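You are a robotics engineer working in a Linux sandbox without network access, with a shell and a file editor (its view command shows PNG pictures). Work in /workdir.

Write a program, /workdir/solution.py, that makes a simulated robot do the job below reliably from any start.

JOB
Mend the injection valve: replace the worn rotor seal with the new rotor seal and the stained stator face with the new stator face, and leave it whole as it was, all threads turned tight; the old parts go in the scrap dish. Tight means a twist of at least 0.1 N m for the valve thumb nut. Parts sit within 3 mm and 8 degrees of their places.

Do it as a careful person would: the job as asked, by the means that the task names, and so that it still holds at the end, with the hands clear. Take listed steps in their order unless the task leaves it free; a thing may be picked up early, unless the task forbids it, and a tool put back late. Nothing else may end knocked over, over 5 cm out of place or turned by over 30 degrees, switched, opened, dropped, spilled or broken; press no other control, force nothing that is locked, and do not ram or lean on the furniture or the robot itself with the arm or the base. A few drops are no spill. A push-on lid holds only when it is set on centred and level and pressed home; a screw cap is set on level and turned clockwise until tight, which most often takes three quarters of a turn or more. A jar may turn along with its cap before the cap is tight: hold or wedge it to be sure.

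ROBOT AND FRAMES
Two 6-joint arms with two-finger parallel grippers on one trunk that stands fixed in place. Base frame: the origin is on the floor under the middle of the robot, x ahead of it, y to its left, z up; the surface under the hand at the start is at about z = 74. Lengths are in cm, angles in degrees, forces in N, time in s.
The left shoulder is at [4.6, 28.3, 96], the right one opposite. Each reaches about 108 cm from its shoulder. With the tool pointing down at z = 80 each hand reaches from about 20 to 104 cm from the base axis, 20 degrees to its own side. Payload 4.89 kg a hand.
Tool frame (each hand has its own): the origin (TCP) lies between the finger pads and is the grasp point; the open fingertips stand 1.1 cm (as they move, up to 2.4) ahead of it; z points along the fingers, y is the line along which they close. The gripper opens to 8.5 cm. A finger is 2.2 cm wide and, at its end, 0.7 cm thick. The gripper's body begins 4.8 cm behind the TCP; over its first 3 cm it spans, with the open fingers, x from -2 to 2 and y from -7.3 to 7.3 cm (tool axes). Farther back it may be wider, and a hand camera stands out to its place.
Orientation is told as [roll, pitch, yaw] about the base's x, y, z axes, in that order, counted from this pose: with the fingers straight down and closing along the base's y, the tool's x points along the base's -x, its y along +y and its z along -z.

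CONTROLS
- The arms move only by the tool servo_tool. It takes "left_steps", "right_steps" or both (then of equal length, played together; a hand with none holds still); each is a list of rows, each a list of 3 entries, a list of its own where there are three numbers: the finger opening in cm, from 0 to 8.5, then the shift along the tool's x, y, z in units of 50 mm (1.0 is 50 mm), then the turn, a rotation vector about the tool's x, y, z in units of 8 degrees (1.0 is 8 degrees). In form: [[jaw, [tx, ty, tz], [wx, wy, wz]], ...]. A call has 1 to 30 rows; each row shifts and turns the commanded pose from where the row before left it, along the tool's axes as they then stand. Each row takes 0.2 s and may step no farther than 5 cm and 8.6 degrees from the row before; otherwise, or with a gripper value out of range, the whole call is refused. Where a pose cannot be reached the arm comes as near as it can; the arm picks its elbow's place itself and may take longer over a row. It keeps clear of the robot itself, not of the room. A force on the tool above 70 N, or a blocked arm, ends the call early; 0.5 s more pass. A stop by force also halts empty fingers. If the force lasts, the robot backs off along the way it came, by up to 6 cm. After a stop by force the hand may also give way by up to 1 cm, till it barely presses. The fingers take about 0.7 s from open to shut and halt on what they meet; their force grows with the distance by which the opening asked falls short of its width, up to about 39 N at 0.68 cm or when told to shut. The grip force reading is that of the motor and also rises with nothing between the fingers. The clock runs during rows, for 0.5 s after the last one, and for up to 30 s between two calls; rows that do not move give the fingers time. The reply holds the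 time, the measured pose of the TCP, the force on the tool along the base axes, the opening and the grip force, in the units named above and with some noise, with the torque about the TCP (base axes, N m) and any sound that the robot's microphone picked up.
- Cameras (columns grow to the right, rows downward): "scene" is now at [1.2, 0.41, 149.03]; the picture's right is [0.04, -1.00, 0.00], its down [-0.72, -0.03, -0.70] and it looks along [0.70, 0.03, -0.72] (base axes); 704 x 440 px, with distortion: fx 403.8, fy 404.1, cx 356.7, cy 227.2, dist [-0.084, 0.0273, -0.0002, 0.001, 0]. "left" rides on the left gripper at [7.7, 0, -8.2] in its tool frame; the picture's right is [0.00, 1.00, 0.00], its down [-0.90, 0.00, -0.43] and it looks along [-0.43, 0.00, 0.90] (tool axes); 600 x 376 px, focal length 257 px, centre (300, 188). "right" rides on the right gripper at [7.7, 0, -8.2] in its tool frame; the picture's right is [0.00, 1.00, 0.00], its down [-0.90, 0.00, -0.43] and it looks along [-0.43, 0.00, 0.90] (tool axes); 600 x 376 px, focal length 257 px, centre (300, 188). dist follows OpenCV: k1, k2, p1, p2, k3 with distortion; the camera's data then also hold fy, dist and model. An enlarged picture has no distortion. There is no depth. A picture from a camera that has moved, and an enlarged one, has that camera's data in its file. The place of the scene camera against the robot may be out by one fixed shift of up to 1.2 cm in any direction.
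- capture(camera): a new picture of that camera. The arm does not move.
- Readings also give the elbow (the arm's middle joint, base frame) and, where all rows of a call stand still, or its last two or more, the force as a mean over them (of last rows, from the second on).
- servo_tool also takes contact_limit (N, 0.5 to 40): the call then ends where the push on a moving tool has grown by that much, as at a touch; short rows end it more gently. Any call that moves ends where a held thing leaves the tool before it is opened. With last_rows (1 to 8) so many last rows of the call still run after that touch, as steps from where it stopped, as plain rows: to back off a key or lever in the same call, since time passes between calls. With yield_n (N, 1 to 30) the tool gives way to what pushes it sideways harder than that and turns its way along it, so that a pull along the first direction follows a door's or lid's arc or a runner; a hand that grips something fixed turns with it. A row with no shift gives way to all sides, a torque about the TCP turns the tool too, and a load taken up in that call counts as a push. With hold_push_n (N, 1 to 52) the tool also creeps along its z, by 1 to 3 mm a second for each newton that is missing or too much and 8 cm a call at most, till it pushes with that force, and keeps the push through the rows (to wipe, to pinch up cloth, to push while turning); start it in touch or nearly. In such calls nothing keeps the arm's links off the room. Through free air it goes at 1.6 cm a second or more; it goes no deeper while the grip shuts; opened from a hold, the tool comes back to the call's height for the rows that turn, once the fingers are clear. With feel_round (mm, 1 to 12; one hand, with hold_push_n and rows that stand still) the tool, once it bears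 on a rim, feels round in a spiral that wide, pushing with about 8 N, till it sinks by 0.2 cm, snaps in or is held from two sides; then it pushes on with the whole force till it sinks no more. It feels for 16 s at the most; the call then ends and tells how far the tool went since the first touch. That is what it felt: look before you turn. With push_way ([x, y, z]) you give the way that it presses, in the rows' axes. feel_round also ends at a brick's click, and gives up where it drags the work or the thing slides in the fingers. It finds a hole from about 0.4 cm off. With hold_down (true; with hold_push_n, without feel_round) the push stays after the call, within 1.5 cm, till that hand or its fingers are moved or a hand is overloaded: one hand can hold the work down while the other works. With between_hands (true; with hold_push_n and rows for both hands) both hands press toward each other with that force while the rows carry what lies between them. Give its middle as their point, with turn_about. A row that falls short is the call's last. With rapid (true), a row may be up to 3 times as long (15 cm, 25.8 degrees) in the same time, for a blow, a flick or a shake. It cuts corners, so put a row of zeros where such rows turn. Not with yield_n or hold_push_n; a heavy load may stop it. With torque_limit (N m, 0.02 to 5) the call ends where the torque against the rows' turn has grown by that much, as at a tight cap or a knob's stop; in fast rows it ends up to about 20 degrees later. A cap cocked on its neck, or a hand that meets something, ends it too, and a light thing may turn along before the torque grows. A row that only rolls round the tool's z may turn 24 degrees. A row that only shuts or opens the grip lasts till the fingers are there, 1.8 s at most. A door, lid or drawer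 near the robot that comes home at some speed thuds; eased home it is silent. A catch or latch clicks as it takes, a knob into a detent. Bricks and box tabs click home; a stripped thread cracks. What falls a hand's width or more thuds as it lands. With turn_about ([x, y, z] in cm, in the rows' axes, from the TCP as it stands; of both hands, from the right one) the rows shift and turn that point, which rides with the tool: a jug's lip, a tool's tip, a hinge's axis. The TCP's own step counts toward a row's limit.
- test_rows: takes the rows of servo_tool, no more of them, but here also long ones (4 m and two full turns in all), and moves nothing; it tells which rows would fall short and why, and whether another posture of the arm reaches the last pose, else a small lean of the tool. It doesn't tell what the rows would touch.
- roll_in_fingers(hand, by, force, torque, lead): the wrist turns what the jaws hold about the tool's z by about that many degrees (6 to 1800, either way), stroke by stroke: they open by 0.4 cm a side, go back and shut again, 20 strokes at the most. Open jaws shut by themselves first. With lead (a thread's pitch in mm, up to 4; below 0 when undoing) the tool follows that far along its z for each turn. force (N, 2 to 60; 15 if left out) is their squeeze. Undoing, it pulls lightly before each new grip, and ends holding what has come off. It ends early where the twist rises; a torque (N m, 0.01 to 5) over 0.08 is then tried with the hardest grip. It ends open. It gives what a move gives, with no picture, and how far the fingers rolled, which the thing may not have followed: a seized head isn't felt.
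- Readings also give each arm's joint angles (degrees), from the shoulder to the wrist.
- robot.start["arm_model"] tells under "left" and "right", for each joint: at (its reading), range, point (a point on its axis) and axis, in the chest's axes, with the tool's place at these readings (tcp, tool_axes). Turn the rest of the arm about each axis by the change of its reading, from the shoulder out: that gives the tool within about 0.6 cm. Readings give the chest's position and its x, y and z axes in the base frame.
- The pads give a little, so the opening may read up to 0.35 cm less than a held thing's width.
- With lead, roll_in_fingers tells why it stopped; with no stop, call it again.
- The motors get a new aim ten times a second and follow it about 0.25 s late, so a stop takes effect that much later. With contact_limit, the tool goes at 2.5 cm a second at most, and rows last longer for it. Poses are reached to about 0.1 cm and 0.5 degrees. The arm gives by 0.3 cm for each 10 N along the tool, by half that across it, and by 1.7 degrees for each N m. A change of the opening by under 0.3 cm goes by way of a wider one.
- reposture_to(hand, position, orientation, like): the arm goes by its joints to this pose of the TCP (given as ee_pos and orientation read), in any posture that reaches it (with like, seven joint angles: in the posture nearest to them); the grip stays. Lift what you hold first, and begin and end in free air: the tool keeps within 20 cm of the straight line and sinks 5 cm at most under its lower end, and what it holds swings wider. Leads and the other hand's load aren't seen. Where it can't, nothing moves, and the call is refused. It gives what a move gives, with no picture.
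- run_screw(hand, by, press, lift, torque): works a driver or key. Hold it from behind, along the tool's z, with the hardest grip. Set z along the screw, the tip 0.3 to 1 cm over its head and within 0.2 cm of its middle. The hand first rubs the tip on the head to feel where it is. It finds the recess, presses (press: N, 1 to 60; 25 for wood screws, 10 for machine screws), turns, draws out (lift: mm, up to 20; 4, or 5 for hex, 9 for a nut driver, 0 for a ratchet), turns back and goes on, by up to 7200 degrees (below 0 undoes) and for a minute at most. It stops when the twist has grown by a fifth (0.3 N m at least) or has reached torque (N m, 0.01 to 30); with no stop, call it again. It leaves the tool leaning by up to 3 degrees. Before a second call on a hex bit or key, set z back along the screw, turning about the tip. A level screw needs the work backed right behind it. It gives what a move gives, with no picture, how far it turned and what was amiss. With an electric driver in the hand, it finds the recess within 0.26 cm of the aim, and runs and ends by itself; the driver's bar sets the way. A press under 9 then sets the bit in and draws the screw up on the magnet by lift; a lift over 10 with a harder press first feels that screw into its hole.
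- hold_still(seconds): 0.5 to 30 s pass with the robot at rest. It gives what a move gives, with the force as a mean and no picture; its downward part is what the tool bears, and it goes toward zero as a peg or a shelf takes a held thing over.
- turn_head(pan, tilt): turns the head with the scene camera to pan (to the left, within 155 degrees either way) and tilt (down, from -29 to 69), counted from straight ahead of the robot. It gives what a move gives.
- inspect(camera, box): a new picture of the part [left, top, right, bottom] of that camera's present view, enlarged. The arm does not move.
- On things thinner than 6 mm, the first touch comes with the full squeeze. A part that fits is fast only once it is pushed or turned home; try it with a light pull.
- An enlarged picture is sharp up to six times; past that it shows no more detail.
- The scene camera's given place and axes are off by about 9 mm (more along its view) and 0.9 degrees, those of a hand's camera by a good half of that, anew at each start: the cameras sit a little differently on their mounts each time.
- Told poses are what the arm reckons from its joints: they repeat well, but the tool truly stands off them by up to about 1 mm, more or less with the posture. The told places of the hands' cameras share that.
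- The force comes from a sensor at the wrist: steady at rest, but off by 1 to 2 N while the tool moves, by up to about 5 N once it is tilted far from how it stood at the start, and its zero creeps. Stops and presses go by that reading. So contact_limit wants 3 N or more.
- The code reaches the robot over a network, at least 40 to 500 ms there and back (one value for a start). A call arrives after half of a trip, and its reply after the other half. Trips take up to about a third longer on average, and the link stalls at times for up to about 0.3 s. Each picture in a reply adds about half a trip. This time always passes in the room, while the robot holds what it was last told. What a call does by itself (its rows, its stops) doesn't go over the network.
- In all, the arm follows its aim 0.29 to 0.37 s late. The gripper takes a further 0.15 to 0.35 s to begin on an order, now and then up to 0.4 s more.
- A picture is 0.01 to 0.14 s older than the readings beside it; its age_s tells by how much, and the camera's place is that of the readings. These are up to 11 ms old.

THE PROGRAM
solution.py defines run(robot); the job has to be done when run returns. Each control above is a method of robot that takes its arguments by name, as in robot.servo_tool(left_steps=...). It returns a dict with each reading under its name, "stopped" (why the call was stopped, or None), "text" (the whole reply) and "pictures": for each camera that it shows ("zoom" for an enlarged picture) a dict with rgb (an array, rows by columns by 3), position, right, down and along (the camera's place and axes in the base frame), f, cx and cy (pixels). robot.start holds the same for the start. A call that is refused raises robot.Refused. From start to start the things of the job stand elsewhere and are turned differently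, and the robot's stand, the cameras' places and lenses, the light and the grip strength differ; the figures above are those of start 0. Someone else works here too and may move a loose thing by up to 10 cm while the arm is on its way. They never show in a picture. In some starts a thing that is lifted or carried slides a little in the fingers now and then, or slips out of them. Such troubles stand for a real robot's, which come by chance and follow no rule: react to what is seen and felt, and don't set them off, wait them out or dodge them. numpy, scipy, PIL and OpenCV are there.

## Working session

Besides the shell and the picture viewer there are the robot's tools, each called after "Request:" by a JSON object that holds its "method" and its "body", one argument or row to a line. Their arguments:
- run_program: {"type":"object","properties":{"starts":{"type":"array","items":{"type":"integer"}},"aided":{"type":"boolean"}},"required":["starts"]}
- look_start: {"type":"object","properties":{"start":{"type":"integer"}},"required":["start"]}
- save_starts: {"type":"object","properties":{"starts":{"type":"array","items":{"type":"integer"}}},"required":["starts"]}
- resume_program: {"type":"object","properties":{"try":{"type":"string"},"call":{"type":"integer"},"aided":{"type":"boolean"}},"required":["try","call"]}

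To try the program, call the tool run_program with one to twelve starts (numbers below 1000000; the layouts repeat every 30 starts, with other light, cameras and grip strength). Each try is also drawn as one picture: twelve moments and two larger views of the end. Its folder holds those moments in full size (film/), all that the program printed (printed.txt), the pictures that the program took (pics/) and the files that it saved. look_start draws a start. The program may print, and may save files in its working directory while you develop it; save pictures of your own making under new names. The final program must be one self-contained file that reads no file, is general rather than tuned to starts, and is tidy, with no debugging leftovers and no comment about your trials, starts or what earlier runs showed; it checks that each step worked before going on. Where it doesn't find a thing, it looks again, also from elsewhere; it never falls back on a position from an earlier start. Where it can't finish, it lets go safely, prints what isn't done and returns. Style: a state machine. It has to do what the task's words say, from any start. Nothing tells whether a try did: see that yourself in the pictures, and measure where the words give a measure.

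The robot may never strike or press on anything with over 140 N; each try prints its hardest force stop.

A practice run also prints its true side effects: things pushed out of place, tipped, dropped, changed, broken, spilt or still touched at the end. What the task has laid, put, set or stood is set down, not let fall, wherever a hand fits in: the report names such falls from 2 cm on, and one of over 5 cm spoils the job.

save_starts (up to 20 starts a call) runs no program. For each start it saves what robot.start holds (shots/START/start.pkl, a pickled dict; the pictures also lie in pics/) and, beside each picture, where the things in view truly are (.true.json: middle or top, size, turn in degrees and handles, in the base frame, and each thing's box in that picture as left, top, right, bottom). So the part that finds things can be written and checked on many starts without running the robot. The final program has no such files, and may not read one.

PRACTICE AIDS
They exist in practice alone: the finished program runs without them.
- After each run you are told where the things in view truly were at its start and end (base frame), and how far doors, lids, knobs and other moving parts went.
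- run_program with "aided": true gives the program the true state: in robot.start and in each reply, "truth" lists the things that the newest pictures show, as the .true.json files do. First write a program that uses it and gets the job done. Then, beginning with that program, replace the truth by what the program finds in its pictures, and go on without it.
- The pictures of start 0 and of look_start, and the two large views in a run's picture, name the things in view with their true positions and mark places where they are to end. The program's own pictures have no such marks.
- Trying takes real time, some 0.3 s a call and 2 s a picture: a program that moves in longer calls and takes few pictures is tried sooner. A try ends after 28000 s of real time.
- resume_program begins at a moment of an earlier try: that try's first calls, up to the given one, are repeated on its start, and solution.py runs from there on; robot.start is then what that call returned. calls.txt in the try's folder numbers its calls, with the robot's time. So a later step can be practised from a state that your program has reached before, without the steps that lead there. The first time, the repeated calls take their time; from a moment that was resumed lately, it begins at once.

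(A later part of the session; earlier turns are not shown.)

View /workdir/runs/021_start37/film.png

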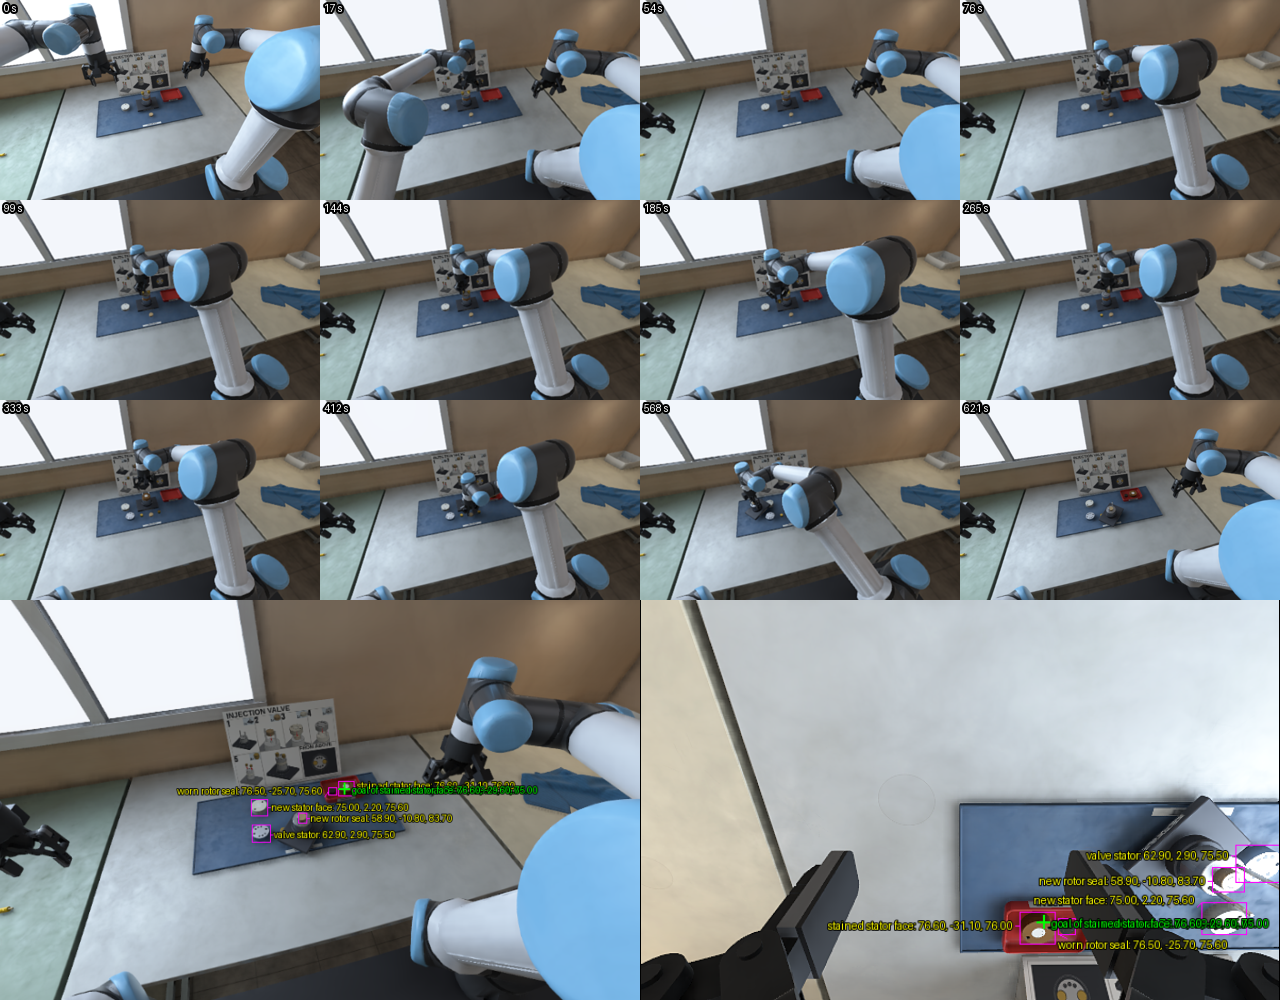

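```bash
cd /workdir; wc -l src/*.py; cat src/a_head.py src/b_shapes.py src/b_zdebug.py
```

```text
   74 src/a_head.py
  124 src/b_shapes.py
   14 src/b_zdebug.py
  427 src/c_vision.py
  291 src/d_arm.py
   58 src/e_room.py
  941 src/f_job.py
 1929 total
"""Mend the injection valve: take it apart, swap rotor seal and stator face, build it up again.

Lengths are in cm, angles in degrees, forces in N, all in the robot's base frame.
"""
from contextlib import suppress
from dataclasses import dataclass, field
from itertools import combinations, product

import cv2
import numpy as np
from scipy.optimize import least_squares
from scipy.spatial.transform import Rotation

UP = np.array([0.0, 0.0, 1.0])


def turn(axis, degrees):
    return Rotation.from_rotvec(np.radians(degrees) * np.asarray(axis, float)).as_matrix()


def heading(degrees):
    """Level unit vector(s) at this angle from the base's x."""
    a = np.radians(degrees)
    return np.stack([np.cos(a), np.sin(a), np.zeros_like(a)], -1)


def bearing(vector):
    return float(np.degrees(np.arctan2(vector[1], vector[0])))


def wrap(degrees, period=360.0):
    return (degrees + period / 2) % period - period / 2


def unit(vectors):
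    return vectors / np.maximum(np.linalg.norm(vectors, axis=-1, keepdims=True), 1e-9)


def at_height(point, z):
    return np.array([point[0], point[1], z], float)


def apart(a, b):
    """Level distance between two points."""
    return float(np.hypot(a[0] - b[0], a[1] - b[1]))


@dataclass
class Pose:
    p: np.ndarray
    R: np.ndarray

    def __matmul__(self, other):
        return Pose(self.p + self.R @ other.p, self.R @ other.R)

    def inverse(self):
        return Pose(-self.R.T @ self.p, self.R.T)

    def place(self, points):
        return self.p + np.asarray(points) @ self.R.T

    @property
    def spin(self):
        return bearing(self.R[:, 0])

    @property
    def tilt(self):
        return float(np.degrees(np.arccos(np.clip(self.R[2, 2], -1, 1))))


def upright(point, spin=0.0):
    return Pose(np.array(point, float), turn(UP, spin))


# ---------------------------------------------------------------- the parts

@dataclass
class Shape:
    """A round part. Its frame is the middle of its top, z up, x through the stud holes."""
    radius: float
    height: float
    finger_gap: float      # from its foot up to the fingertips that hold it
    colour: tuple          # of its top: log R/G, log B/G, log brightness over the tray's
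    spread: tuple          # how far each of these may be out
    circles: list          # x, y, z, radius, kind of edge, weight; the top's rim comes first
    marks: tuple = ()      # angles of the marks that tell how it is turned
    mark_circle: float = 0.0
    mark_size: float = 0.0
    mark_span: float = 0.0
    mark_shade: float = 1.0    # 1 for dark marks, -1 for light ones
    thin_marks: bool = False
    period: float = 360.0
    bore: float = 0.0              # radius of the hollow in its underside
    collar_radius: float = 0.0     # of a narrower foot
    collar_height: float = 0.0
    knurled: bool = False
    least: tuple = (0.5, -1.0, 0.3)    # share of its circles, darkness of its marks and likeness of colour to count as seen

    @property
    def top_radius(self):
        return self.circles[0][3]

    @property
    def on_studs(self):
        """Whether both studs pass through it."""
        return self.radius > STUD_OFFSET

    @property
    def waist(self):
        """How far under the top the middle of the full-width body is."""
        return (self.height - self.collar_height) / 2

    def waist_height(self, rise):
        """Height of the waist over the part's lowest point; `rise` is the z of its axis."""
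        slant = np.sqrt(np.maximum(1 - np.square(rise), 0))
        return np.maximum(self.radius * slant + self.waist * np.abs(rise),
                          self.collar_radius * slant + (self.height - self.waist) * rise)

    def waist_of(self, pose):
        return pose.place([0, 0, -self.waist])

    def lying(self, waist, axis):
        """The pose with the waist at this point and the top toward `axis`."""
        swing = Rotation.from_euler("yz", [np.degrees(np.arccos(np.clip(axis[2], -1, 1))), bearing(axis)], True)
        return Pose(waist + self.waist * axis, swing.as_matrix())


EDGE, BEVEL, DARK_SPOT, DARK_ARCS = range(4)


def rim(radius, weight=1.0, kind=EDGE):
    return [(0, 0, 0, radius, kind, weight)]


def dark_circles(angles, distance, radius, weight=1.0):
    return [(*(distance * heading(a)), radius, DARK_SPOT, weight) for a in angles]


STUD_OFFSET = 2.1
PORTS = (60, 90, 120, 240, 270, 300)
PIN_HOLES = dark_circles(range(0, 360, 60), 0.8, 0.06)
HOLES = dict(marks=(0, 180), mark_circle=STUD_OFFSET, mark_size=0.25, mark_span=14, period=180, bore=1.45,
             least=(0.58, 0.12, 0.25))
GROOVES = dict(marks=(0, 120, 240), mark_circle=0.8, mark_size=0.2, mark_span=60, thin_marks=True,
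               period=120, bore=0.43)

STATOR = Shape(2.9, 1.9, 0.35, (-0.03, 0.03, 0.55), (0.12, 0.12, 0.7),
               rim(2.87, 0.5) + dark_circles(PORTS, 2.0, 0.36), PORTS, 2.0, 0.3, 18, period=180,
               least=(0.65, 0.22, 0.0))
NEW_FACE = Shape(2.9, 2.0, 0.35, (-0.01, -0.02, 0.8), (0.08, 0.08, 0.5),
                 rim(2.89) + PIN_HOLES + dark_circles((0, 180), STUD_OFFSET, 0.32, 0.3), **HOLES)
OLD_FACE = Shape(2.9, 2.0, 0.35, (0.27, -0.32, 0.05), (0.25, 0.3, 0.75),
                 rim(2.89) + rim(1.18) + PIN_HOLES, **HOLES)
NEW_SEAL = Shape(1.4, 1.3, 0.25, (0.14, -0.24, 0.5), (0.12, 0.16, 0.7),
                 rim(1.35, 0.5, BEVEL) + rim(0.8, 1.5, DARK_ARCS), least=(0.4, 0.12, 0.3), **GROOVES)
OLD_SEAL = Shape(1.4, 1.3, 0.25, (0.0, 0.02, -0.7), (0.12, 0.12, 0.8), rim(1.37),
                 mark_shade=-1, least=(0.45, -1.0, 0.15), **GROOVES)
NUT = Shape(1.0, 1.9, 0.45, (0.22, -0.8, 0.2), (0.25, 0.45, 1.2), rim(0.92, 1.0, BEVEL),
            bore=0.33, collar_radius=0.65, collar_height=0.5, knurled=True)
NUT_PITCH = 0.1
NUT_THREAD = 0.6       # how far over its seat a nut rests before it is turned

# Heights over the stator's top in the assembled valve.
STUD_TIP = 1.4
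BODY_TOP = -3.9
PEG_TIP = -3.1
COLLAR_TOP = -7.0
PLATE_TOP = -9.3
TRAY_FLOOR = -10.9

TABLE_HEIGHT = 74.0
TRAY_THICKNESS = 0.6
TRAY_SIZE = (70.0, 32.0)
PLATE_SIZE = (15.0, 11.0)
DISH_SIZE = (15.0, 11.0)
DISH_FLOOR = 0.4
DISH_RIM = 2.4


@dataclass
class Part:
    name: str
    shape: Shape
    seat: Pose             # its place in the valve's frame
    where: str             # "valve", "hand", "loose", "lost" or "dish"
    pose: Pose = None      # where it was last known to be
    spin: float = 0.0      # how it was turned when it was last let go
    grip: Pose = None      # its pose in the tool's frame while it is held
    bad_yaws: list = field(default_factory=list)    # at which the fingers met something beside it
    rechecked: bool = False

    def leave(self, where, pose):
        self.where, self.pose, self.spin = where, pose, pose.spin

    def untried(self, yaw):
        return all(abs(wrap(yaw - bad, 180)) > 20 for bad in self.bad_yaws)


_LOG = []  #DBG
_TRUTH = {}  #DBG
def log(*a):  #DBG
    with open("log.txt", "a") as f: f.write(" ".join(str(x) for x in a) + "\n")  #DBG
def trace(arm, rows, limits):  #DBG
    r, s = arm.reading, arm.side  #DBG
    extra = [l[:150] for l in r["text"].split("\n") if not l.startswith(("left_", "right_", "chest", "head", "time", "left joints", "right joints"))]  #DBG
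    log("    .%s t%.0f n%d %s" % (s[0], r["time"], len(rows), "".join(k[0] + str(v) for k, v in limits.items())), r[s + "_ee_pos"], r[s + "_orientation"], "e", np.round(arm.tool.p - arm.aim.p, 2), "F", r[s + "_contact_force"], "Mz", r[s + "_moment"][2], "w", r[s + "_grip_width"], *extra)  #DBG
def pictured(r):  #DBG
    for t in r.get("truth", []):  #DBG
        if "centre" in t and ("seal" in t["name"] or "stator" in t["name"] or "nut" in t["name"]):  #DBG
            line = "%s %s %s %s" % (t["name"], t["centre"], t["yaw"], t["tilt"])  #DBG
            if line not in _LOG: _LOG.append(line); log("      TRUE", line)  #DBG
    return r  #DBG
```

```bash
cd /workdir; cat src/c_vision.py
```

```text
# ---------------------------------------------------------------- seeing

class View:
    """A picture with its camera; `fix` corrects the told mount (shift and turn in camera axes)."""

    def __init__(self, picture, fix=None):
        self.picture = picture
        self.image = picture["rgb"].astype(np.float32)
        self.focal = np.array([picture["f"], picture.get("fy", picture["f"])], float)
        self.middle = np.array([picture["cx"], picture["cy"]], float)
        self.dist = np.array(picture.get("dist", np.zeros(5)), float)
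        self.correct(np.zeros(6) if fix is None else fix)

    def correct(self, fix):
        told = np.array([self.picture[k] for k in ("right", "down", "along")], float)
        self.eye = np.array(self.picture["position"], float) + fix[:3] @ told
        self.axes = Rotation.from_rotvec(fix[3:]).as_matrix() @ told

    def project(self, points):
        local = (points - self.eye) @ self.axes.T
        flat = local[..., :2] / np.maximum(local[..., 2:], 1e-3)
        if self.dist.any():
            r2 = np.minimum((flat ** 2).sum(-1, keepdims=True), 2.0)
            flat = flat * (1 + r2 * (self.dist[0] + r2 * self.dist[1]))
        return flat * self.focal + self.middle

    def rays(self, pixels):
        flat = (np.asarray(pixels, float) - self.middle) / self.focal
        if self.dist.any():
            bent = flat
            for _ in range(5):
                r2 = (flat ** 2).sum(-1, keepdims=True)
                flat = bent / (1 + r2 * (self.dist[0] + r2 * self.dist[1]))
        return np.concatenate([flat, np.ones(flat.shape[:-1] + (1,))], -1) @ self.axes

    def on_level(self, pixels, z):
        rays = self.rays(pixels)
        return self.eye + rays * (z - self.eye[2]) / rays[..., 2:]

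    def shows(self, points, margin=2):
        pixels = self.project(points)
        size = np.array(self.image.shape[1::-1])
        return ((pixels > margin) & (pixels < size - margin)).all(-1)

    def colours(self, points):
        """Colours at a two-dimensional array of points."""
        pixels = (self.project(points) - 0.5).astype(np.float32)
        return cv2.remap(self.image, pixels[..., 0], pixels[..., 1], cv2.INTER_LINEAR,
                         borderMode=cv2.BORDER_REPLICATE)

    def pixel_size(self, point):
        return float(np.linalg.norm(point - self.eye) / self.focal[0])

    def flattened(self, plane, half, step):
        """The picture redrawn on the xy plane of a pose, and the point of each new pixel."""
        half = np.broadcast_to(half, 2)
        x, y = np.meshgrid(*(np.arange(-h, h + step / 2, step) for h in half))
        points = plane.place(np.stack([x, y, np.zeros_like(x)], -1))
        return self.colours(points), points


def tones(image):
    """Log R/G, log B/G and log G of each pixel."""
    logs = np.log(image + 2)
    return np.stack([logs[..., 0] - logs[..., 1], logs[..., 2] - logs[..., 1], logs[..., 1]], -1)


def is_blue(image):
    tone = tones(image)
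    return (tone[..., 0] < -0.11) & (tone[..., 1] > 0.1) & (image[..., 2] > 25)


def is_red(image):
    return (tones(image)[..., 0] > 0.55) & (image[..., 0] > 1.7 * image[..., 2]) & (image[..., 0] > 35)


def likeness(view, image, shape):
    """How well, from 0 to 1, each pixel of an image taken from the view has the shape's colour."""
    blue = view.image[::4, ::4][is_blue(view.image[::4, ::4])]
    tone = tones(image) - [0, 0, np.log(np.median(blue[:, 1]) if len(blue) > 200 else 90.0)]
    return np.exp(-0.5 * (((tone - shape.colour) / shape.spread) ** 4).sum(-1)).astype(np.float32)


def top_likeness(view, shape, pose):
    radii = shape.top_radius * np.linspace(0.45, 0.9, 6)
    points = pose.place(radii[:, None, None] * heading(np.arange(0, 360, 6.0)))
    return float(likeness(view, view.colours(points), shape).mean())


def disc_mean(image, radius):
    disc = cv2.getStructuringElement(cv2.MORPH_ELLIPSE, (2 * int(radius) + 1,) * 2).astype(np.float32)
    return cv2.filter2D(image, -1, disc / disc.sum())


def outline(view, mask, z):
    """Middle, direction of the long side and size of the rectangle round a mask, at height z."""
    hull = cv2.convexHull(cv2.findNonZero(mask.astype(np.uint8)))[:, 0] + 0.5
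    middle, size, angle = cv2.minAreaRect(view.on_level(hull, z)[:, :2].astype(np.float32))
    angle += 90 * (size[0] < size[1])
    return upright(at_height(middle, z), angle % 180), np.array(sorted(size, reverse=True))


def patches(mask, least):
    """The connected patches of a mask with at least so many pixels, largest first."""
    mask = cv2.morphologyEx(mask.astype(np.uint8), cv2.MORPH_OPEN, np.ones((3, 3), np.uint8))
    _, labels, stats, _ = cv2.connectedComponentsWithStats(mask)
    areas = stats[1:, cv2.CC_STAT_AREA]
    return [labels == k + 1 for k in np.argsort(-areas) if areas[k] >= least]


def edge_field(image):
    """Cosine and sine of twice the direction across the edge at each pixel; zero where there is none."""
    smooth = cv2.GaussianBlur(np.sqrt(image + 8), (0, 0), 1.0)
    gx = cv2.Sobel(smooth, cv2.CV_32F, 1, 0, scale=1 / 8)
    gy = cv2.Sobel(smooth, cv2.CV_32F, 0, 1, scale=1 / 8)
    power = (gx * gx + gy * gy).mean(2) + 0.09 ** 2
    return (gx * gx - gy * gy).mean(2) / power, (2 * gx * gy).mean(2) / power


def ring_scores(image, radius):
    """For each pixel, the share of a circle round it (radius in pixels) that lies on an edge."""
    cosine, sine = edge_field(image)
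    n = int(radius + 3)
    x, y = np.meshgrid(np.arange(-n, n + 1.0), np.arange(-n, n + 1.0))
    ring = np.exp(-0.5 * ((np.hypot(x, y) - radius) / 0.8) ** 2)
    ring /= ring.sum()
    twice = 2 * np.arctan2(y, x)
    return cv2.filter2D(cosine, -1, ring * np.cos(twice)) + cv2.filter2D(sine, -1, ring * np.sin(twice))


def peaks(scores, spacing, count):
    scores = scores.copy()
    for _ in range(count):
        row, column = np.unravel_index(scores.argmax(), scores.shape)
        yield (row, column), float(scores[row, column])
        cv2.circle(scores, (int(column), int(row)), int(spacing), -9.0, -1)


def read_spin(view, shape, pose):
    """The pose turned so that the shape's dark marks fall on dark places, and how dark they are."""
    if not shape.marks:
        return pose, 0.0
    angles = np.arange(0, 360, 2.0)
    radii = shape.mark_circle + shape.mark_size * np.linspace(-0.7, 0.7, 11)
    points = pose.place(radii[:, None, None] * heading(angles))
    light = shape.mark_shade * np.log(view.colours(points).mean(2) + 5)
    if shape.thin_marks:
        dark = np.minimum(light[0], light[-1]) - cv2.blur(light, (1, 3)).min(0)
    else:
        wide = np.tile(light.mean(0), (1, 3))
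        dark = (cv2.morphologyEx(wide, cv2.MORPH_CLOSE, np.ones((1, 45), np.uint8)) - wide)[0, 180:360]
    dark = np.clip(dark, -0.1, 0.5)
    pattern = np.zeros(180)
    for mark in shape.marks:
        pattern[np.abs(wrap(angles - mark)) <= shape.mark_span / 2] = 1
    pattern = pattern / pattern.sum() - (1 - pattern) / (1 - pattern).sum()
    match = np.array([dark @ np.roll(pattern, k) for k in range(int(shape.period / 2))])
    k = int(match.argmax())
    before, after = match[k - 1], match[(k + 1) % len(match)]
    k += 0.5 * (after - before) / max(2 * match[k] - before - after, 1e-6)
    return Pose(pose.p, pose.R @ turn(UP, wrap(2 * k, shape.period))), float(match.max())


def find_edges(view, shape, pose, reach):
    """Pixels of the edges nearest to the shape's circles, with the circle of each."""
    pixels, owners, asked = [], [], 0
    blur = max(view.pixel_size(pose.p), 0.012)
    for circle in shape.circles:
        x, y, z, radius, kind, _ = circle
        span = min(reach, 0.6 * radius) + blur
        offsets = np.linspace(-span, span, 33)
        count = int(np.clip(40 * np.sqrt(radius), 16, 72))
        outward = heading(np.arange(3 * count) * 120.0 / count)
        grid = [x, y, z] + outward[:, None] * (radius + offsets)[None, :, None]
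        strip = view.colours(pose.place(grid)).reshape(count, 3, 33, 3).mean(1)
        strip = cv2.GaussianBlur(np.sqrt(strip + 8), (0, 0), sigmaX=blur * 16 / span, sigmaY=0.01)
        slope = np.gradient(strip, axis=1) * 16 / span * blur
        if kind == DARK_SPOT:
            strength = slope.mean(2)
        elif kind == DARK_ARCS:
            strength = np.gradient(slope.mean(2), axis=1) * 32 / span * blur
            strength[np.abs(wrap(np.arange(count) * 360 / count, shape.period)) > 0.4 * shape.mark_span] = 0
        else:
            strength = np.sqrt((slope ** 2).mean(2))
        crest = (strength[:, 1:-1] >= strength[:, :-2]) & (strength[:, 1:-1] > strength[:, 2:])
        liked = crest * strength[:, 1:-1] * np.exp(-(offsets[1:-1] / span) ** 2)
        if kind == BEVEL and reach < 0.1:
            liked = (liked > np.maximum(0.25, 0.15 * liked.max(1, keepdims=True))) * (2 - offsets[1:-1] / span)
        best, rows = liked.argmax(1) + 1, np.arange(count)
        a, b, c = (strength[rows, best + k] for k in (-1, 0, 1))
        shift = offsets[best] + span / 16 * 0.5 * (c - a) / np.maximum(2 * b - a - c, 1e-6)
        points = pose.place([x, y, z] + outward[1::3] * (radius + shift)[:, None])
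        good = (liked.max(1) > 0.13) & view.shows(points)
        pixels.append(view.project(points[good]))
        owners.append(np.tile(circle, (good.sum(), 1)))
        asked += count * (0.4 if kind == DARK_ARCS else 1)
    return np.concatenate(pixels), np.concatenate(owners), asked


def edge_misses(view, pixels, owners, pose):
    """How far each edge pixel lies from its circle, in the circle's plane."""
    eye, rays = (view.eye - pose.p) @ pose.R, view.rays(pixels) @ pose.R
    points = eye + rays * ((owners[:, 2] - eye[2]) / rays[:, 2])[:, None]
    return np.linalg.norm(points[:, :2] - owners[:, :2], axis=1) - owners[:, 3]


def nudged(pose, change):
    return Pose(pose.p + change[:3], Rotation.from_rotvec(change[3:] / 3).as_matrix() @ pose.R)


def fit_shape(view, shape, pose, freedoms):
    """Fit the shape's circles to the picture, moving it along the given six-vectors only.

    Returns the pose and the share of its circles that was seen.
    """
    freedoms = np.array(freedoms, float)
    grain = max(0.6 * view.pixel_size(pose.p), 0.012)
    share = 0.0
    for reach in (0.25, 0.14, 0.07, 0.05):
        pixels, owners, asked = find_edges(view, shape, pose, reach)
        if len(pixels) < 12:
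            return pose, 0.0

        def misses(x, start=pose):
            miss = edge_misses(view, pixels, owners, nudged(start, x @ freedoms))
            return np.concatenate([miss * owners[:, 5], 0.02 * x])

        fit = least_squares(misses, np.zeros(len(freedoms)), loss="cauchy",
                            f_scale=max(grain, reach / 6), max_nfev=25)
        pose = nudged(pose, fit.x @ freedoms)
        share = np.sum(np.abs(edge_misses(view, pixels, owners, pose)) < 2.5 * grain) / asked
    return pose, float(share)


SLIDE = np.eye(6)[[0, 1, 5]]
LEVEL = np.eye(6)[[0, 1, 2, 5]]
LOOSE = np.eye(6)


def spot(view, shape, guess, half, rises=(0.0,), freedoms=SLIDE):
    """Search round a guessed pose, in its plane and at some rises over it, for the shape's top.

    Returns (pose, share seen, darkness of the marks) of the likeliest places, best first.
    """
    step = max(shape.top_radius / 30, 0.04, 0.8 * view.pixel_size(guess.p))
    border = int(shape.top_radius / step)
    found = []
    for rise in rises:
        plane = Pose(guess.p + rise * guess.R[:, 2], guess.R)
        image, points = view.flattened(plane, np.add(half, shape.top_radius), step)
        inner = np.s_[border:-border, border:-border]
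        scores = ring_scores(image, shape.top_radius / step)[inner]
        scores[~view.shows(points[inner])] = -1
        for pixel, score in peaks(scores, 0.3 * border, 4):
            pose, dark = read_spin(view, shape, Pose(points[inner][pixel], guess.R))
            found.append((score + dark, pose))
    fits = []
    for _, pose in sorted(found, key=lambda item: -item[0])[:3]:
        pose, share = fit_shape(view, shape, pose, freedoms)
        turned, dark = read_spin(view, shape, pose)
        fits.append((turned if shape.thin_marks else pose, share, dark))
    return sorted(fits, key=lambda fit: -(fit[1] + fit[2]))


def shows_bore(view, shape, pose):
    """Whether the middle of what is taken for the part's top is a dark hollow."""
    radii = shape.bore * np.array([0.4, 0.6, 0.8, 1.3, 1.4, 1.5])
    light = np.log(view.colours(pose.place(radii[:, None, None] * heading(np.arange(0, 360, 15.0)))).mean(2) + 5)
    log("  bore %.2f" % (light[3:].mean() - light[:3].mean()))  #DBG
    return light[3:].mean() - light[:3].mean() > 0.15


def upright_part(view, shape, guess, half, freedoms=SLIDE):
    """The pose of a part that stands upright near a guess, if its top is clearly seen; else None."""
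    for pose, share, marks in spot(view, shape, guess, half, freedoms=freedoms):
        like = top_likeness(view, shape, pose)
        log("  look", np.round(pose.p, 2), "off", np.round(pose.p - guess.p, 2), "spin %.1f tilt %.1f share %.2f marks %.2f like %.2f" % (pose.spin, pose.tilt, share, marks, like))  #DBG
        if np.greater_equal((share, marks, like), shape.least).all():
            return None if shows_bore(view, shape, pose) else pose
    return None


def nut_pair(view, z, allowed):
    """The pose midway between two brass spots of the thumb nuts' size and spacing, or None."""
    nuts = []
    for patch in patches(likeness(view, view.image, NUT) > 0.4, 25):
        pixels = np.argwhere(patch)[:, ::-1] + 0.5
        point = view.on_level(pixels.mean(0), z)
        if 2.2 < len(pixels) * view.pixel_size(point) ** 2 < 6 and allowed(point):
            nuts.append(point)
    miss, pair = min(((abs(apart(*pair) - 2 * STUD_OFFSET), pair) for pair in combinations(nuts, 2)),
                     key=lambda item: item[0], default=(9.0, None))
    return upright(np.mean(pair, 0), bearing(pair[0] - pair[1]) % 180) if miss < 0.45 else None


def sightings(view, shape, area, half, allowed):
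    """Rough places of a loose part within a level area, as (score, point), best first."""
    step = 0.14
    image, points = view.flattened(area, half, step)
    like = likeness(view, image, shape)
    radius = shape.radius / step
    inside = disc_mean(like, 0.9 * radius)
    around = (disc_mean(like, 2.2 * radius) * 2.2 ** 2 - disc_mean(like, 1.6 * radius) * 1.6 ** 2) / 2.28
    ring = ring_scores(image, shape.top_radius / step)
    scores = inside - 0.7 * np.clip(around, 0, 1) + ring * np.minimum(1, 3 * inside)
    scores[~(view.shows(points) & allowed(points))] = -1
    return [(score, points[pixel]) for pixel, score in peaks(scores, 2 * radius, 4) if score > 0.25]


class Outlines:
    """Rates poses of a part by how well its outlines and its colour agree with one view."""

    RADIUS = 20         # of the part, in pixels of the picture as it is resized

    def __init__(self, view, shape, point):
        self.view, self.shape = view, shape
        self.scale = view.pixel_size(point) * self.RADIUS / shape.radius
        image = cv2.resize(view.image, None, fx=self.scale, fy=self.scale, interpolation=cv2.INTER_AREA)
        self.field = np.dstack([*edge_field(image), likeness(view, image, shape)])

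    def rate(self, waists, axes, blur):
        shape = self.shape
        field = np.pad(cv2.GaussianBlur(self.field, (0, 0), blur), ((1, 1), (1, 1), (0, 0)))
        toward = self.view.eye - waists
        over = (toward * axes).sum(-1, keepdims=True)
        near = unit(toward - over * axes)
        angles = np.radians(np.arange(0, 361, 15))[:, None]
        ring = near[:, None] * np.cos(angles) + np.cross(axes, near)[:, None] * np.sin(angles)
        front = np.cos(angles[1:, 0] - angles[1] / 2) > 0

        def pixels(radius, rise, spokes):
            return self.view.project(waists[:, None] + rise * axes[:, None] + radius * spokes) * self.scale

        def sample(at):
            at = (at + 0.5).astype(np.float32)
            return cv2.remap(field, at[..., 0], at[..., 1], cv2.INTER_LINEAR)

        def support(line, seen=True):
            dx, dy = np.moveaxis(np.diff(line, axis=1), -1, 0)
            found, length = sample((line[:, 1:] + line[:, :-1]) / 2), np.hypot(dx, dy) + 1e-6
            along = (found[..., 0] * (dy * dy - dx * dx) - found[..., 1] * 2 * dx * dy) / length
            return (seen * (along - 0.35 / np.sqrt(1 + blur ** 2) * length)).sum(1)

        top, foot = shape.waist, shape.waist - shape.height
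        edges = (support(pixels(shape.radius, top, ring), front | (over > top))
                 + support(pixels(shape.radius, -top, ring), front | (over < -top)))
        for flank in (6, 18, 4, 20, 2, 22, 0) if shape.knurled else (6, 18):
            edges += support(pixels(shape.radius, np.linspace(-top, top, 5)[:, None], ring[:, [flank]]))
        if shape.bore:
            edges += support(pixels(shape.bore, foot, ring), over < foot)
        if shape.collar_height:
            edges += support(pixels(shape.collar_radius, foot, ring),
                             (front | (over < foot)) & (over < 0.3 * np.linalg.norm(toward[0])))
        colour = sample(pixels(0.7 * shape.radius, top * np.sign(over)[:, None], ring))[..., 2].mean(1)
        if shape.collar_height:
            colour += 0.5 * sample(pixels(0.5 * shape.collar_radius, foot + 0.2, ring))[..., 2].mean(1) - 0.5
        return edges / (2 * np.pi * self.RADIUS) * np.sqrt(1 + blur ** 2) + 0.5 * colour


def find_lie(views, shape, point, levels, allowed):
    """The best rated pose of a part that lies anyhow near the point, on or over one of the levels.

    Many poses are tried; the best of each kind are varied, in ever smaller steps on ever sharper pictures.
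    """
    judges = [Outlines(view, shape, point) for view in views]
    chance, count = np.random.default_rng(0), 30000
    axes = unit(chance.normal(size=(count, 3)))
    axes[::3] = UP * chance.choice([1, -1], (count // 3, 1))
    axes[1::3, 2] = 0
    axes = unit(axes)
    waists = point + chance.uniform(-3.5, 3.5, (count, 3))
    waists[:, 2] = chance.choice(levels, count) + shape.waist_height(axes[:, 2])
    for blur in (4.0, 4.0, 3.0, 3.0, 2.0, 2.0, 1.4, 1.4, 1.0, 0.7, 0.7, 0.5):
        ratings = np.mean([judge.rate(waists, axes, blur) for judge in judges], 0) - 9 * ~allowed(waists)
        order = np.argsort(-ratings)
        kinds = np.round(np.hstack([1.5 * axes, waists / shape.radius]))[order]
        best = order[np.sort(np.unique(kinds, axis=0, return_index=True)[1])[:int(16 * blur)]]
        found = shape.lying(waists[order[0]], axes[order[0]]), float(ratings[order[0]])
        steps = chance.normal(size=(2, 100, len(best), 3)) * np.linspace(0, blur, 100)[:, None, None]
        waists = (waists[best] + 0.05 * shape.radius * steps[0]).reshape(-1, 3)
        axes = unit(axes[best] + 0.08 * steps[1]).reshape(-1, 3)
        waists[:, 2] = np.maximum(waists[:, 2], min(levels) + shape.waist_height(axes[:, 2]) - 0.1)
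    return found


def lie_in(views, shape, point, levels, allowed):
    """The pose of a part near the point, upright or not, or None if the views do not show it."""
    pose, rating = find_lie(views, shape, point, levels, allowed)
    log("  lie", np.round(shape.waist_of(pose), 2), np.round(pose.R[:, 2], 2), "rating %.2f" % rating)  #DBG
    if rating < 0.75:
        return None
    waist, axis = shape.waist_of(pose), pose.R[:, 2]
    if abs(axis[2]) < np.cos(np.radians(12)):       # which side of a leaning disc is up shows once it is laid flat
        return shape.lying(waist, -axis) if axis[2] < -0.6 and not shape.collar_height else pose
    level = min(levels, key=lambda z: abs(z + shape.waist_height(1.0) - waist[2]))
    if abs(level + shape.height / 2 - waist[2]) > 0.75:
        level = waist[2] - shape.waist_height(1.0)
    for view in views:
        pose = upright_part(view, shape, upright(at_height(waist, level + shape.height)), 0.5)
        if pose:
            return pose
    return shape.lying(at_height(waist, level + shape.waist), -UP)


def calibrate(sights, shape, z):
    """The camera's true mount, the pose of a level shape at height z and the typical miss.

    Each sight is a view, the shape's pose in it, and the edges found there.
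    """
    poses = [pose for _, pose, _, _ in sights]
    start = upright(at_height(np.mean([pose.p for pose in poses], 0), z), poses[0].spin)

    def misses(x):
        parts = [0.01 * x[:3], 1.0 * x[3:6]]
        for view, seen, pixels, owners in sights:
            view.correct(x[:6])
            half_turn = upright([0, 0, 0], shape.period * round((seen.spin - start.spin) / shape.period))
            parts.append(edge_misses(view, pixels, owners, nudged(start, x[6:] @ SLIDE) @ half_turn) * owners[:, 5])
        return np.concatenate(parts)

    x = np.zeros(9)
    for scale in (1.0, 0.1, 0.02):
        fit = least_squares(misses, x, loss="cauchy", f_scale=scale, x_scale=[1] * 3 + [0.05] * 3 + [1] * 3)
        x = fit.x
    return x[:6], nudged(start, x[6:] @ SLIDE), float(np.median(np.abs(fit.fun)))
```

```bash
cd /workdir; cat src/d_arm.py src/e_room.py
```

```text
# ---------------------------------------------------------------- the arms

class Setback(Exception):
    """A step did not work. `remedy` is the state to go on with, if not the usual one."""

    def __init__(self, text, remedy=None):
        super().__init__(text)
        self.remedy = remedy


class Dropped(Setback):
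    """The held part has left the fingers."""


class Hopeless(Exception):
    """The job cannot be finished."""


FINGERS_DOWN = np.diag([-1.0, 1.0, -1.0])
STILL = [0.0, 0.0, 0.0]
WRIST_RANGE = 160.0
OPEN = 8.5


def tool_down(point, yaw):
    return Pose(np.array(point, float), turn(UP, yaw) @ FINGERS_DOWN)


def tool_around(point, held, yaw, lean=0.0):
    """The tool pose that has `held` (tool axes) at the point. A positive lean lifts the camera's side."""
    turned = tool_down(point, yaw).R @ turn([0, 1, 0], lean)
    return Pose(point - turned @ held, turned)


def yaw_of(tool):
    return bearing(tool.R[:, 1]) - 90


def straightened(tool):
    return tool_down(tool.p, yaw_of(tool))


def raised(pose, height):
    return Pose(pose.p + height * UP, pose.R)


def fingertip(opening):
    """How far the fingertips stand ahead of the TCP; they swing on links as they close."""
    return 5.715 * np.sqrt(1 - (opening / 11.43 - 0.092) ** 2) - 3.24


def between(a, b, share):
    lean = Rotation.from_matrix(a.R.T @ b.R).as_rotvec()
    return Pose(a.p + share * (b.p - a.p), a.R @ Rotation.from_rotvec(share * lean).as_matrix())


def angle_between(a, b):
    return float(np.degrees(Rotation.from_matrix(a.R.T @ b.R).magnitude()))


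class Arm:
    """One arm with its gripper and hand camera."""

    def __init__(self, robot, side):
        self.robot, self.side, self.reading = robot, side, robot.start
        self.aim = self.tool            # the commanded pose, from which rows count
        self.jaw = OPEN
        self.load = None                # the part in the fingers
        self.load_width = 0.0
        self.fix = np.zeros(6)          # correction of the camera's mount
        self.valve = None               # the valve's pose as this arm reckons it
        self.lens = robot.start["pictures"][side]
        self.mount = self.tool.inverse() @ self.camera_of(self.lens)
        self.parked = False
        self.read_model(robot.start)

    def read_model(self, start):
        model = start["arm_model"][self.side]
        chest = Pose(np.array(start["chest position"]), np.array(start["chest axes"]).T)
        points, tcp = chest.place(model["point"]), chest.place(model["tcp"])
        across = chest.R @ model["axis"][1]
        upper, fore, hand = (v - (v @ across) * across for v in
                             (points[3] - points[1], points[4] - points[3], tcp - points[4]))
        self.base = points[0]
        self.length = np.linalg.norm(upper) + np.linalg.norm(fore) - 0.4
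        self.hand_ahead, self.hand_drop = np.hypot(*hand[:2]), -hand[2]
        self.offset = (tcp - self.base) @ heading(bearing(hand) + 90)

    def plane(self, point):
        """Direction of the arm's upright plane when the tool points down at this place."""
        return bearing(point - self.base) - np.degrees(np.arcsin(self.offset / apart(point, self.base)))

    def ceiling(self, point, turned=FINGERS_DOWN):
        """Greatest height that the TCP reaches here, with the tool so turned."""
        wrist = point - self.hand_drop * turned[:, 2]
        ahead = heading(self.plane(wrist))
        wrist = wrist - self.hand_ahead * unit(np.cross(turned[:, 2], np.cross(UP, ahead)))
        out = (wrist - self.base) @ ahead
        return self.base[2] - (wrist - point)[2] + np.sqrt(self.length ** 2 - out ** 2) if out < self.length else 0.0

    def headroom(self, tool):
        """Greatest height at which the tool can go from its lean to straight down."""
        straight = straightened(tool)
        if angle_between(tool, straight) < 3:
            return self.ceiling(tool.p)
        return min(self.ceiling(tool.p, between(tool, straight, share).R) for share in np.linspace(0, 1, 5)) - 1

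    def wrist(self, tool):
        return wrap(yaw_of(tool) - self.plane(tool.p))

    def reaches(self, tool):
        return tool.p[2] <= self.headroom(tool) and abs(self.wrist(tool)) <= WRIST_RANGE

    def within_reach(self, point):
        """The point, drawn toward the shoulder as far as needed."""
        point = np.array(point, float)
        while point[2] > self.ceiling(point):
            point -= 0.5 * heading(bearing(point - self.base))
        return point

    # readings

    def read(self, name):
        return np.array(self.reading[f"{self.side}_{name}"], float)

    @property
    def tool(self):
        turned = Rotation.from_euler("xyz", self.read("orientation"), degrees=True).as_matrix()
        return Pose(self.read("ee_pos"), turned @ FINGERS_DOWN)

    @property
    def opening(self):
        return float(self.read("grip_width"))

    @property
    def force(self):
        return self.read("contact_force")

    # moving

    def play(self, rows, **limits):
        """Run rows; True if they were stopped early."""
        self.parked = False
        for first in range(0, len(rows), 30):
            self.reading = self.robot.servo_tool(**{f"{self.side}_steps": rows[first:first + 30]}, **limits)
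            trace(self, rows[first:first + 30], limits)  #DBG
            stopped = self.reading["stopped"]
            if stopped or "out of reach" in self.reading["text"]:
                self.aim = self.tool
                stopped = stopped or "out of reach"
            if self.load and self.opening < self.load_width - 0.9:
                self.aim = self.tool
                raise Dropped(f"the {self.load.name} slipped out")
            if stopped:
                return True
        return False

    def can_pass(self, goals):
        """Whether the arm can go through these poses from where it is; nothing moves."""
        aim = self.aim
        rows = [row for goal in goals for row in self.rows_to(goal, 40.0, 30.0)]
        self.aim = aim
        reply = self.robot.test_rows(**{f"{self.side}_steps": rows})
        log("  test_rows", len(rows), reply["text"][:120])  #DBG
        return "every row is in reach" in reply["text"]

    def rows_to(self, goal, step, turn_step=8.3):
        start = self.aim
        swing = self.wrist(goal) + self.plane(goal.p) - self.wrist(start) - self.plane(start.p)
        unswung = Pose(goal.p, turn(UP, -swing) @ goal.R)
        count = int(max(np.linalg.norm(goal.p - start.p) / step,
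                        (abs(swing) + angle_between(start, unswung)) / turn_step)) + 1
        rows = []
        for k in range(1, count + 1):
            pose = between(start, unswung, k / count)
            pose.R = turn(UP, swing * k / count) @ pose.R
            change = self.aim.inverse() @ pose
            rows.append([self.jaw, list(change.p / 5),
                         list(Rotation.from_matrix(change.R).as_rotvec(degrees=True) / 8)])
            self.aim = pose
        return rows

    def roll_rows(self, degrees, step=23.5):
        """Rows that roll the tool about its z; seen from above, positive is clockwise."""
        count = int(abs(degrees) / step) + 1
        self.aim = Pose(self.aim.p, self.aim.R @ turn(UP, degrees))
        return [[self.jaw, STILL, [0.0, 0.0, degrees / count / 8]]] * count

    def jaw_rows(self, opening, count=1):
        self.jaw = float(np.clip(opening, 0, OPEN))
        return [[self.jaw, STILL, STILL]] * count

    def move(self, goal, step=3.0):
        """A straight move through free air."""
        if self.play(self.rows_to(goal, step)):
            raise Setback(f"the {self.side} arm was stopped: {self.reading['stopped'] or 'out of reach'}")
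        far = np.linalg.norm(self.tool.p - self.aim.p) > 0.4 or angle_between(self.tool, self.aim) > 1.5
        self.aim = between(self.aim, self.tool, 0.7 if far else 0.25)

    def feel(self, goal, limit, step=0.5):
        """A straight move that ends at a touch; True if it touched."""
        return self.play(self.rows_to(goal, step), contact_limit=limit)

    def settle(self, goal, tolerance=0.04):
        """Come to the pose as exactly as the arm can."""
        self.move(goal, 1.5)
        for _ in range(5):
            if apart(self.tool.p, goal.p) < tolerance and angle_between(self.tool, goal) < 0.5:
                break
            self.aim = between(self.aim, self.tool, 0.4)
            self.move(goal)

    def rise_to(self, height, step=3.0):
        """Straight up to a height, or as far as the arm reaches; a leaning tool is set straight there."""
        for _ in range(2):
            way = min(height, self.headroom(self.aim)) - self.aim.p[2]
            if way > 0.3:
                self.move(raised(self.aim, way), step)
            if self.aim.tilt > 175:
                break
            self.move(straightened(self.aim))

    def travel(self, goal, height, opening=None):
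        """Up to a safe height, across, and down to the goal."""
        self.rise_to(height)
        if opening is not None:
            self.jaw = float(min(opening, OPEN))
        over = tool_down(at_height(goal.p, max(goal.p[2], min(height, self.ceiling(goal.p)))), yaw_of(goal))
        swing = self.wrist(over) - self.wrist(self.aim)
        spare = abs(swing) - 8 * apart(self.aim.p, over.p) / 3
        if spare > 20 and not self.load:
            self.play(self.roll_rows(-np.sign(swing) * spare))
        self.move(over)
        if goal.tilt < 175:
            over = Pose(at_height(over.p, min(over.p[2], self.headroom(goal))), over.R)
            self.move(over)
            self.move(Pose(over.p, goal.R))
        if over.p[2] - goal.p[2] > 0.05:
            self.move(goal)

    def twist(self, torque, pitch):
        """Turn what is between the open fingers clockwise; True if it came to resist with this torque."""
        self.reading = self.robot.roll_in_fingers(hand=self.side, by=135, force=40, torque=torque, lead=10 * pitch)
        self.aim, self.jaw = self.tool, self.opening
        log("  twist", torque, [l for l in self.reading["text"].split("\n") if not l.startswith(("left", "right", "chest", "head"))])  #DBG
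        return "rose to the torque" in self.reading["text"]

    def set_jaw(self, opening):
        self.play(self.jaw_rows(opening))

    def let_go(self, slack=1.0):
        opening = self.opening + slack
        self.load = None
        self.set_jaw(opening)

    # looking

    @staticmethod
    def camera_of(picture):
        return Pose(np.array(picture["position"], float),
                    np.array([picture[k] for k in ("right", "down", "along")], float).T)

    def placed(self, picture):
        """A view whose camera is placed by the arm's own reading, so that looks and moves agree."""
        position = self.tool.p + self.camera_of(picture).R @ self.mount.R.T @ self.mount.p
        return View(dict(picture, position=position), self.fix)

    def rest(self):
        self.reading = self.robot.hold_still(seconds=0.5)

    def capture(self):
        return self.placed(pictured(self.robot.capture(camera=self.side))["pictures"][self.side])

    def zoom(self, point, half):
        """An enlarged view of the surroundings of a point."""
        self.rest()
        axes = dict(zip(("right", "down", "along"), (self.tool @ self.mount).R.T))
        return self.placed(enlarged(self.robot, self.side, self.placed(dict(self.lens, **axes)), point, half))


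def enlarged(robot, camera, whole, point, half):
    """An enlarged picture of the part of a camera's whole view that shows a disc round the point."""
    pixels = whole.project(point + half * heading(np.arange(0, 360, 30.0)))
    size = np.array(whole.image.shape[1::-1], float)
    low, high = pixels.min(0), pixels.max(0)
    extent = size * np.clip(((high - low) / size).max(), 0.2, 1.0)
    corner = np.clip((low + high - extent) / 2, 0, size - extent)
    box = [int(v) for v in (*corner, *(corner + extent))]
    return pictured(robot.inspect(camera=camera, box=box))["pictures"]["zoom"]


# ---------------------------------------------------------------- room to move

ROOMY = 1.2


@dataclass
class Block:
    """An upright obstacle: a rectangle with rounded corners (a disc if it has no size) and its top."""
    pose: Pose
    top: float
    half: tuple = (0.0, 0.0)
    rounding: float = 0.0

    def level_distance(self, points):
        outside = np.abs(((points - self.pose.p) @ self.pose.R)[..., :2]) - self.half
        return (np.linalg.norm(np.maximum(outside, 0), axis=-1) + np.minimum(outside.max(-1), 0)
                - self.rounding)

    def distance(self, points):
        """Distance to it; room overhead counts three times, since heights are well known."""
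        return np.maximum(self.level_distance(points), 3 * (points[..., 2] - self.top))


def walls(pose, size, thickness, top):
    x, y = (np.array(size) - thickness) / 2
    return ([Block(pose @ upright([s * x, 0, 0]), top, (thickness / 2, y)) for s in (-1, 1)]
            + [Block(pose @ upright([0, s * y, 0]), top, (x, thickness / 2)) for s in (-1, 1)])


def hand_points(opening):
    """Points on the underside of the hand, in the tool's frame."""
    tip, inner = fingertip(opening), opening / 2
    boxes = [(-1.1, 1.1, inner, inner + 0.75, tip),                 # pads
             (-1.1, 1.1, inner, inner + 1.3, tip - 0.5),            # fingers
             (-1.9, 1.9, inner, inner + 3.1, tip - 3.4),            # links
             (-1.5, 1.5, inner, inner / 2 + 5.0, tip - 4.2),
             (-1.5, 1.5, inner, 7.0, -5.0),
             (-2.0, 2.0, 0.0, 4.2, -4.6),                           # palm
             (-3.8, 3.8, 0.0, 3.8, -8.2),                           # body
             (-5.6, -3.5, 0.0, 1.8, -7.5),                          # plug
             (3.8, 9.6, 0.0, 1.5, -6.6)]                            # camera
    return np.array([(x, side * y, z) for x0, x1, y0, y1, z in boxes for side in (-1, 1)
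                     for x in np.linspace(x0, x1, int((x1 - x0) / 0.5) + 2)
                     for y in np.linspace(y0, y1, int(abs(y1 - y0) / 0.5) + 2)])


WRIST_POINTS = np.array([radius * heading(angle) - behind * UP for angle in range(0, 360, 30)
                         for behind, radius in ((11, 4.5), (14, 4.5), (17, 4.5), (20, 4.5), (23, 6), (26, 7), (30, 7))])


def clearance(tool, hand, blocks):
    """The least room round the hand's points and the wrist at this pose, counted up to ROOMY."""
    points = tool.place(np.vstack([hand, WRIST_POINTS]))
    extent = np.linalg.norm((points - tool.p)[:, :2], axis=1).max() + ROOMY
    return min([ROOMY] + [float(block.distance(points).min()) for block in blocks
                          if block.level_distance(tool.p) < extent])
```

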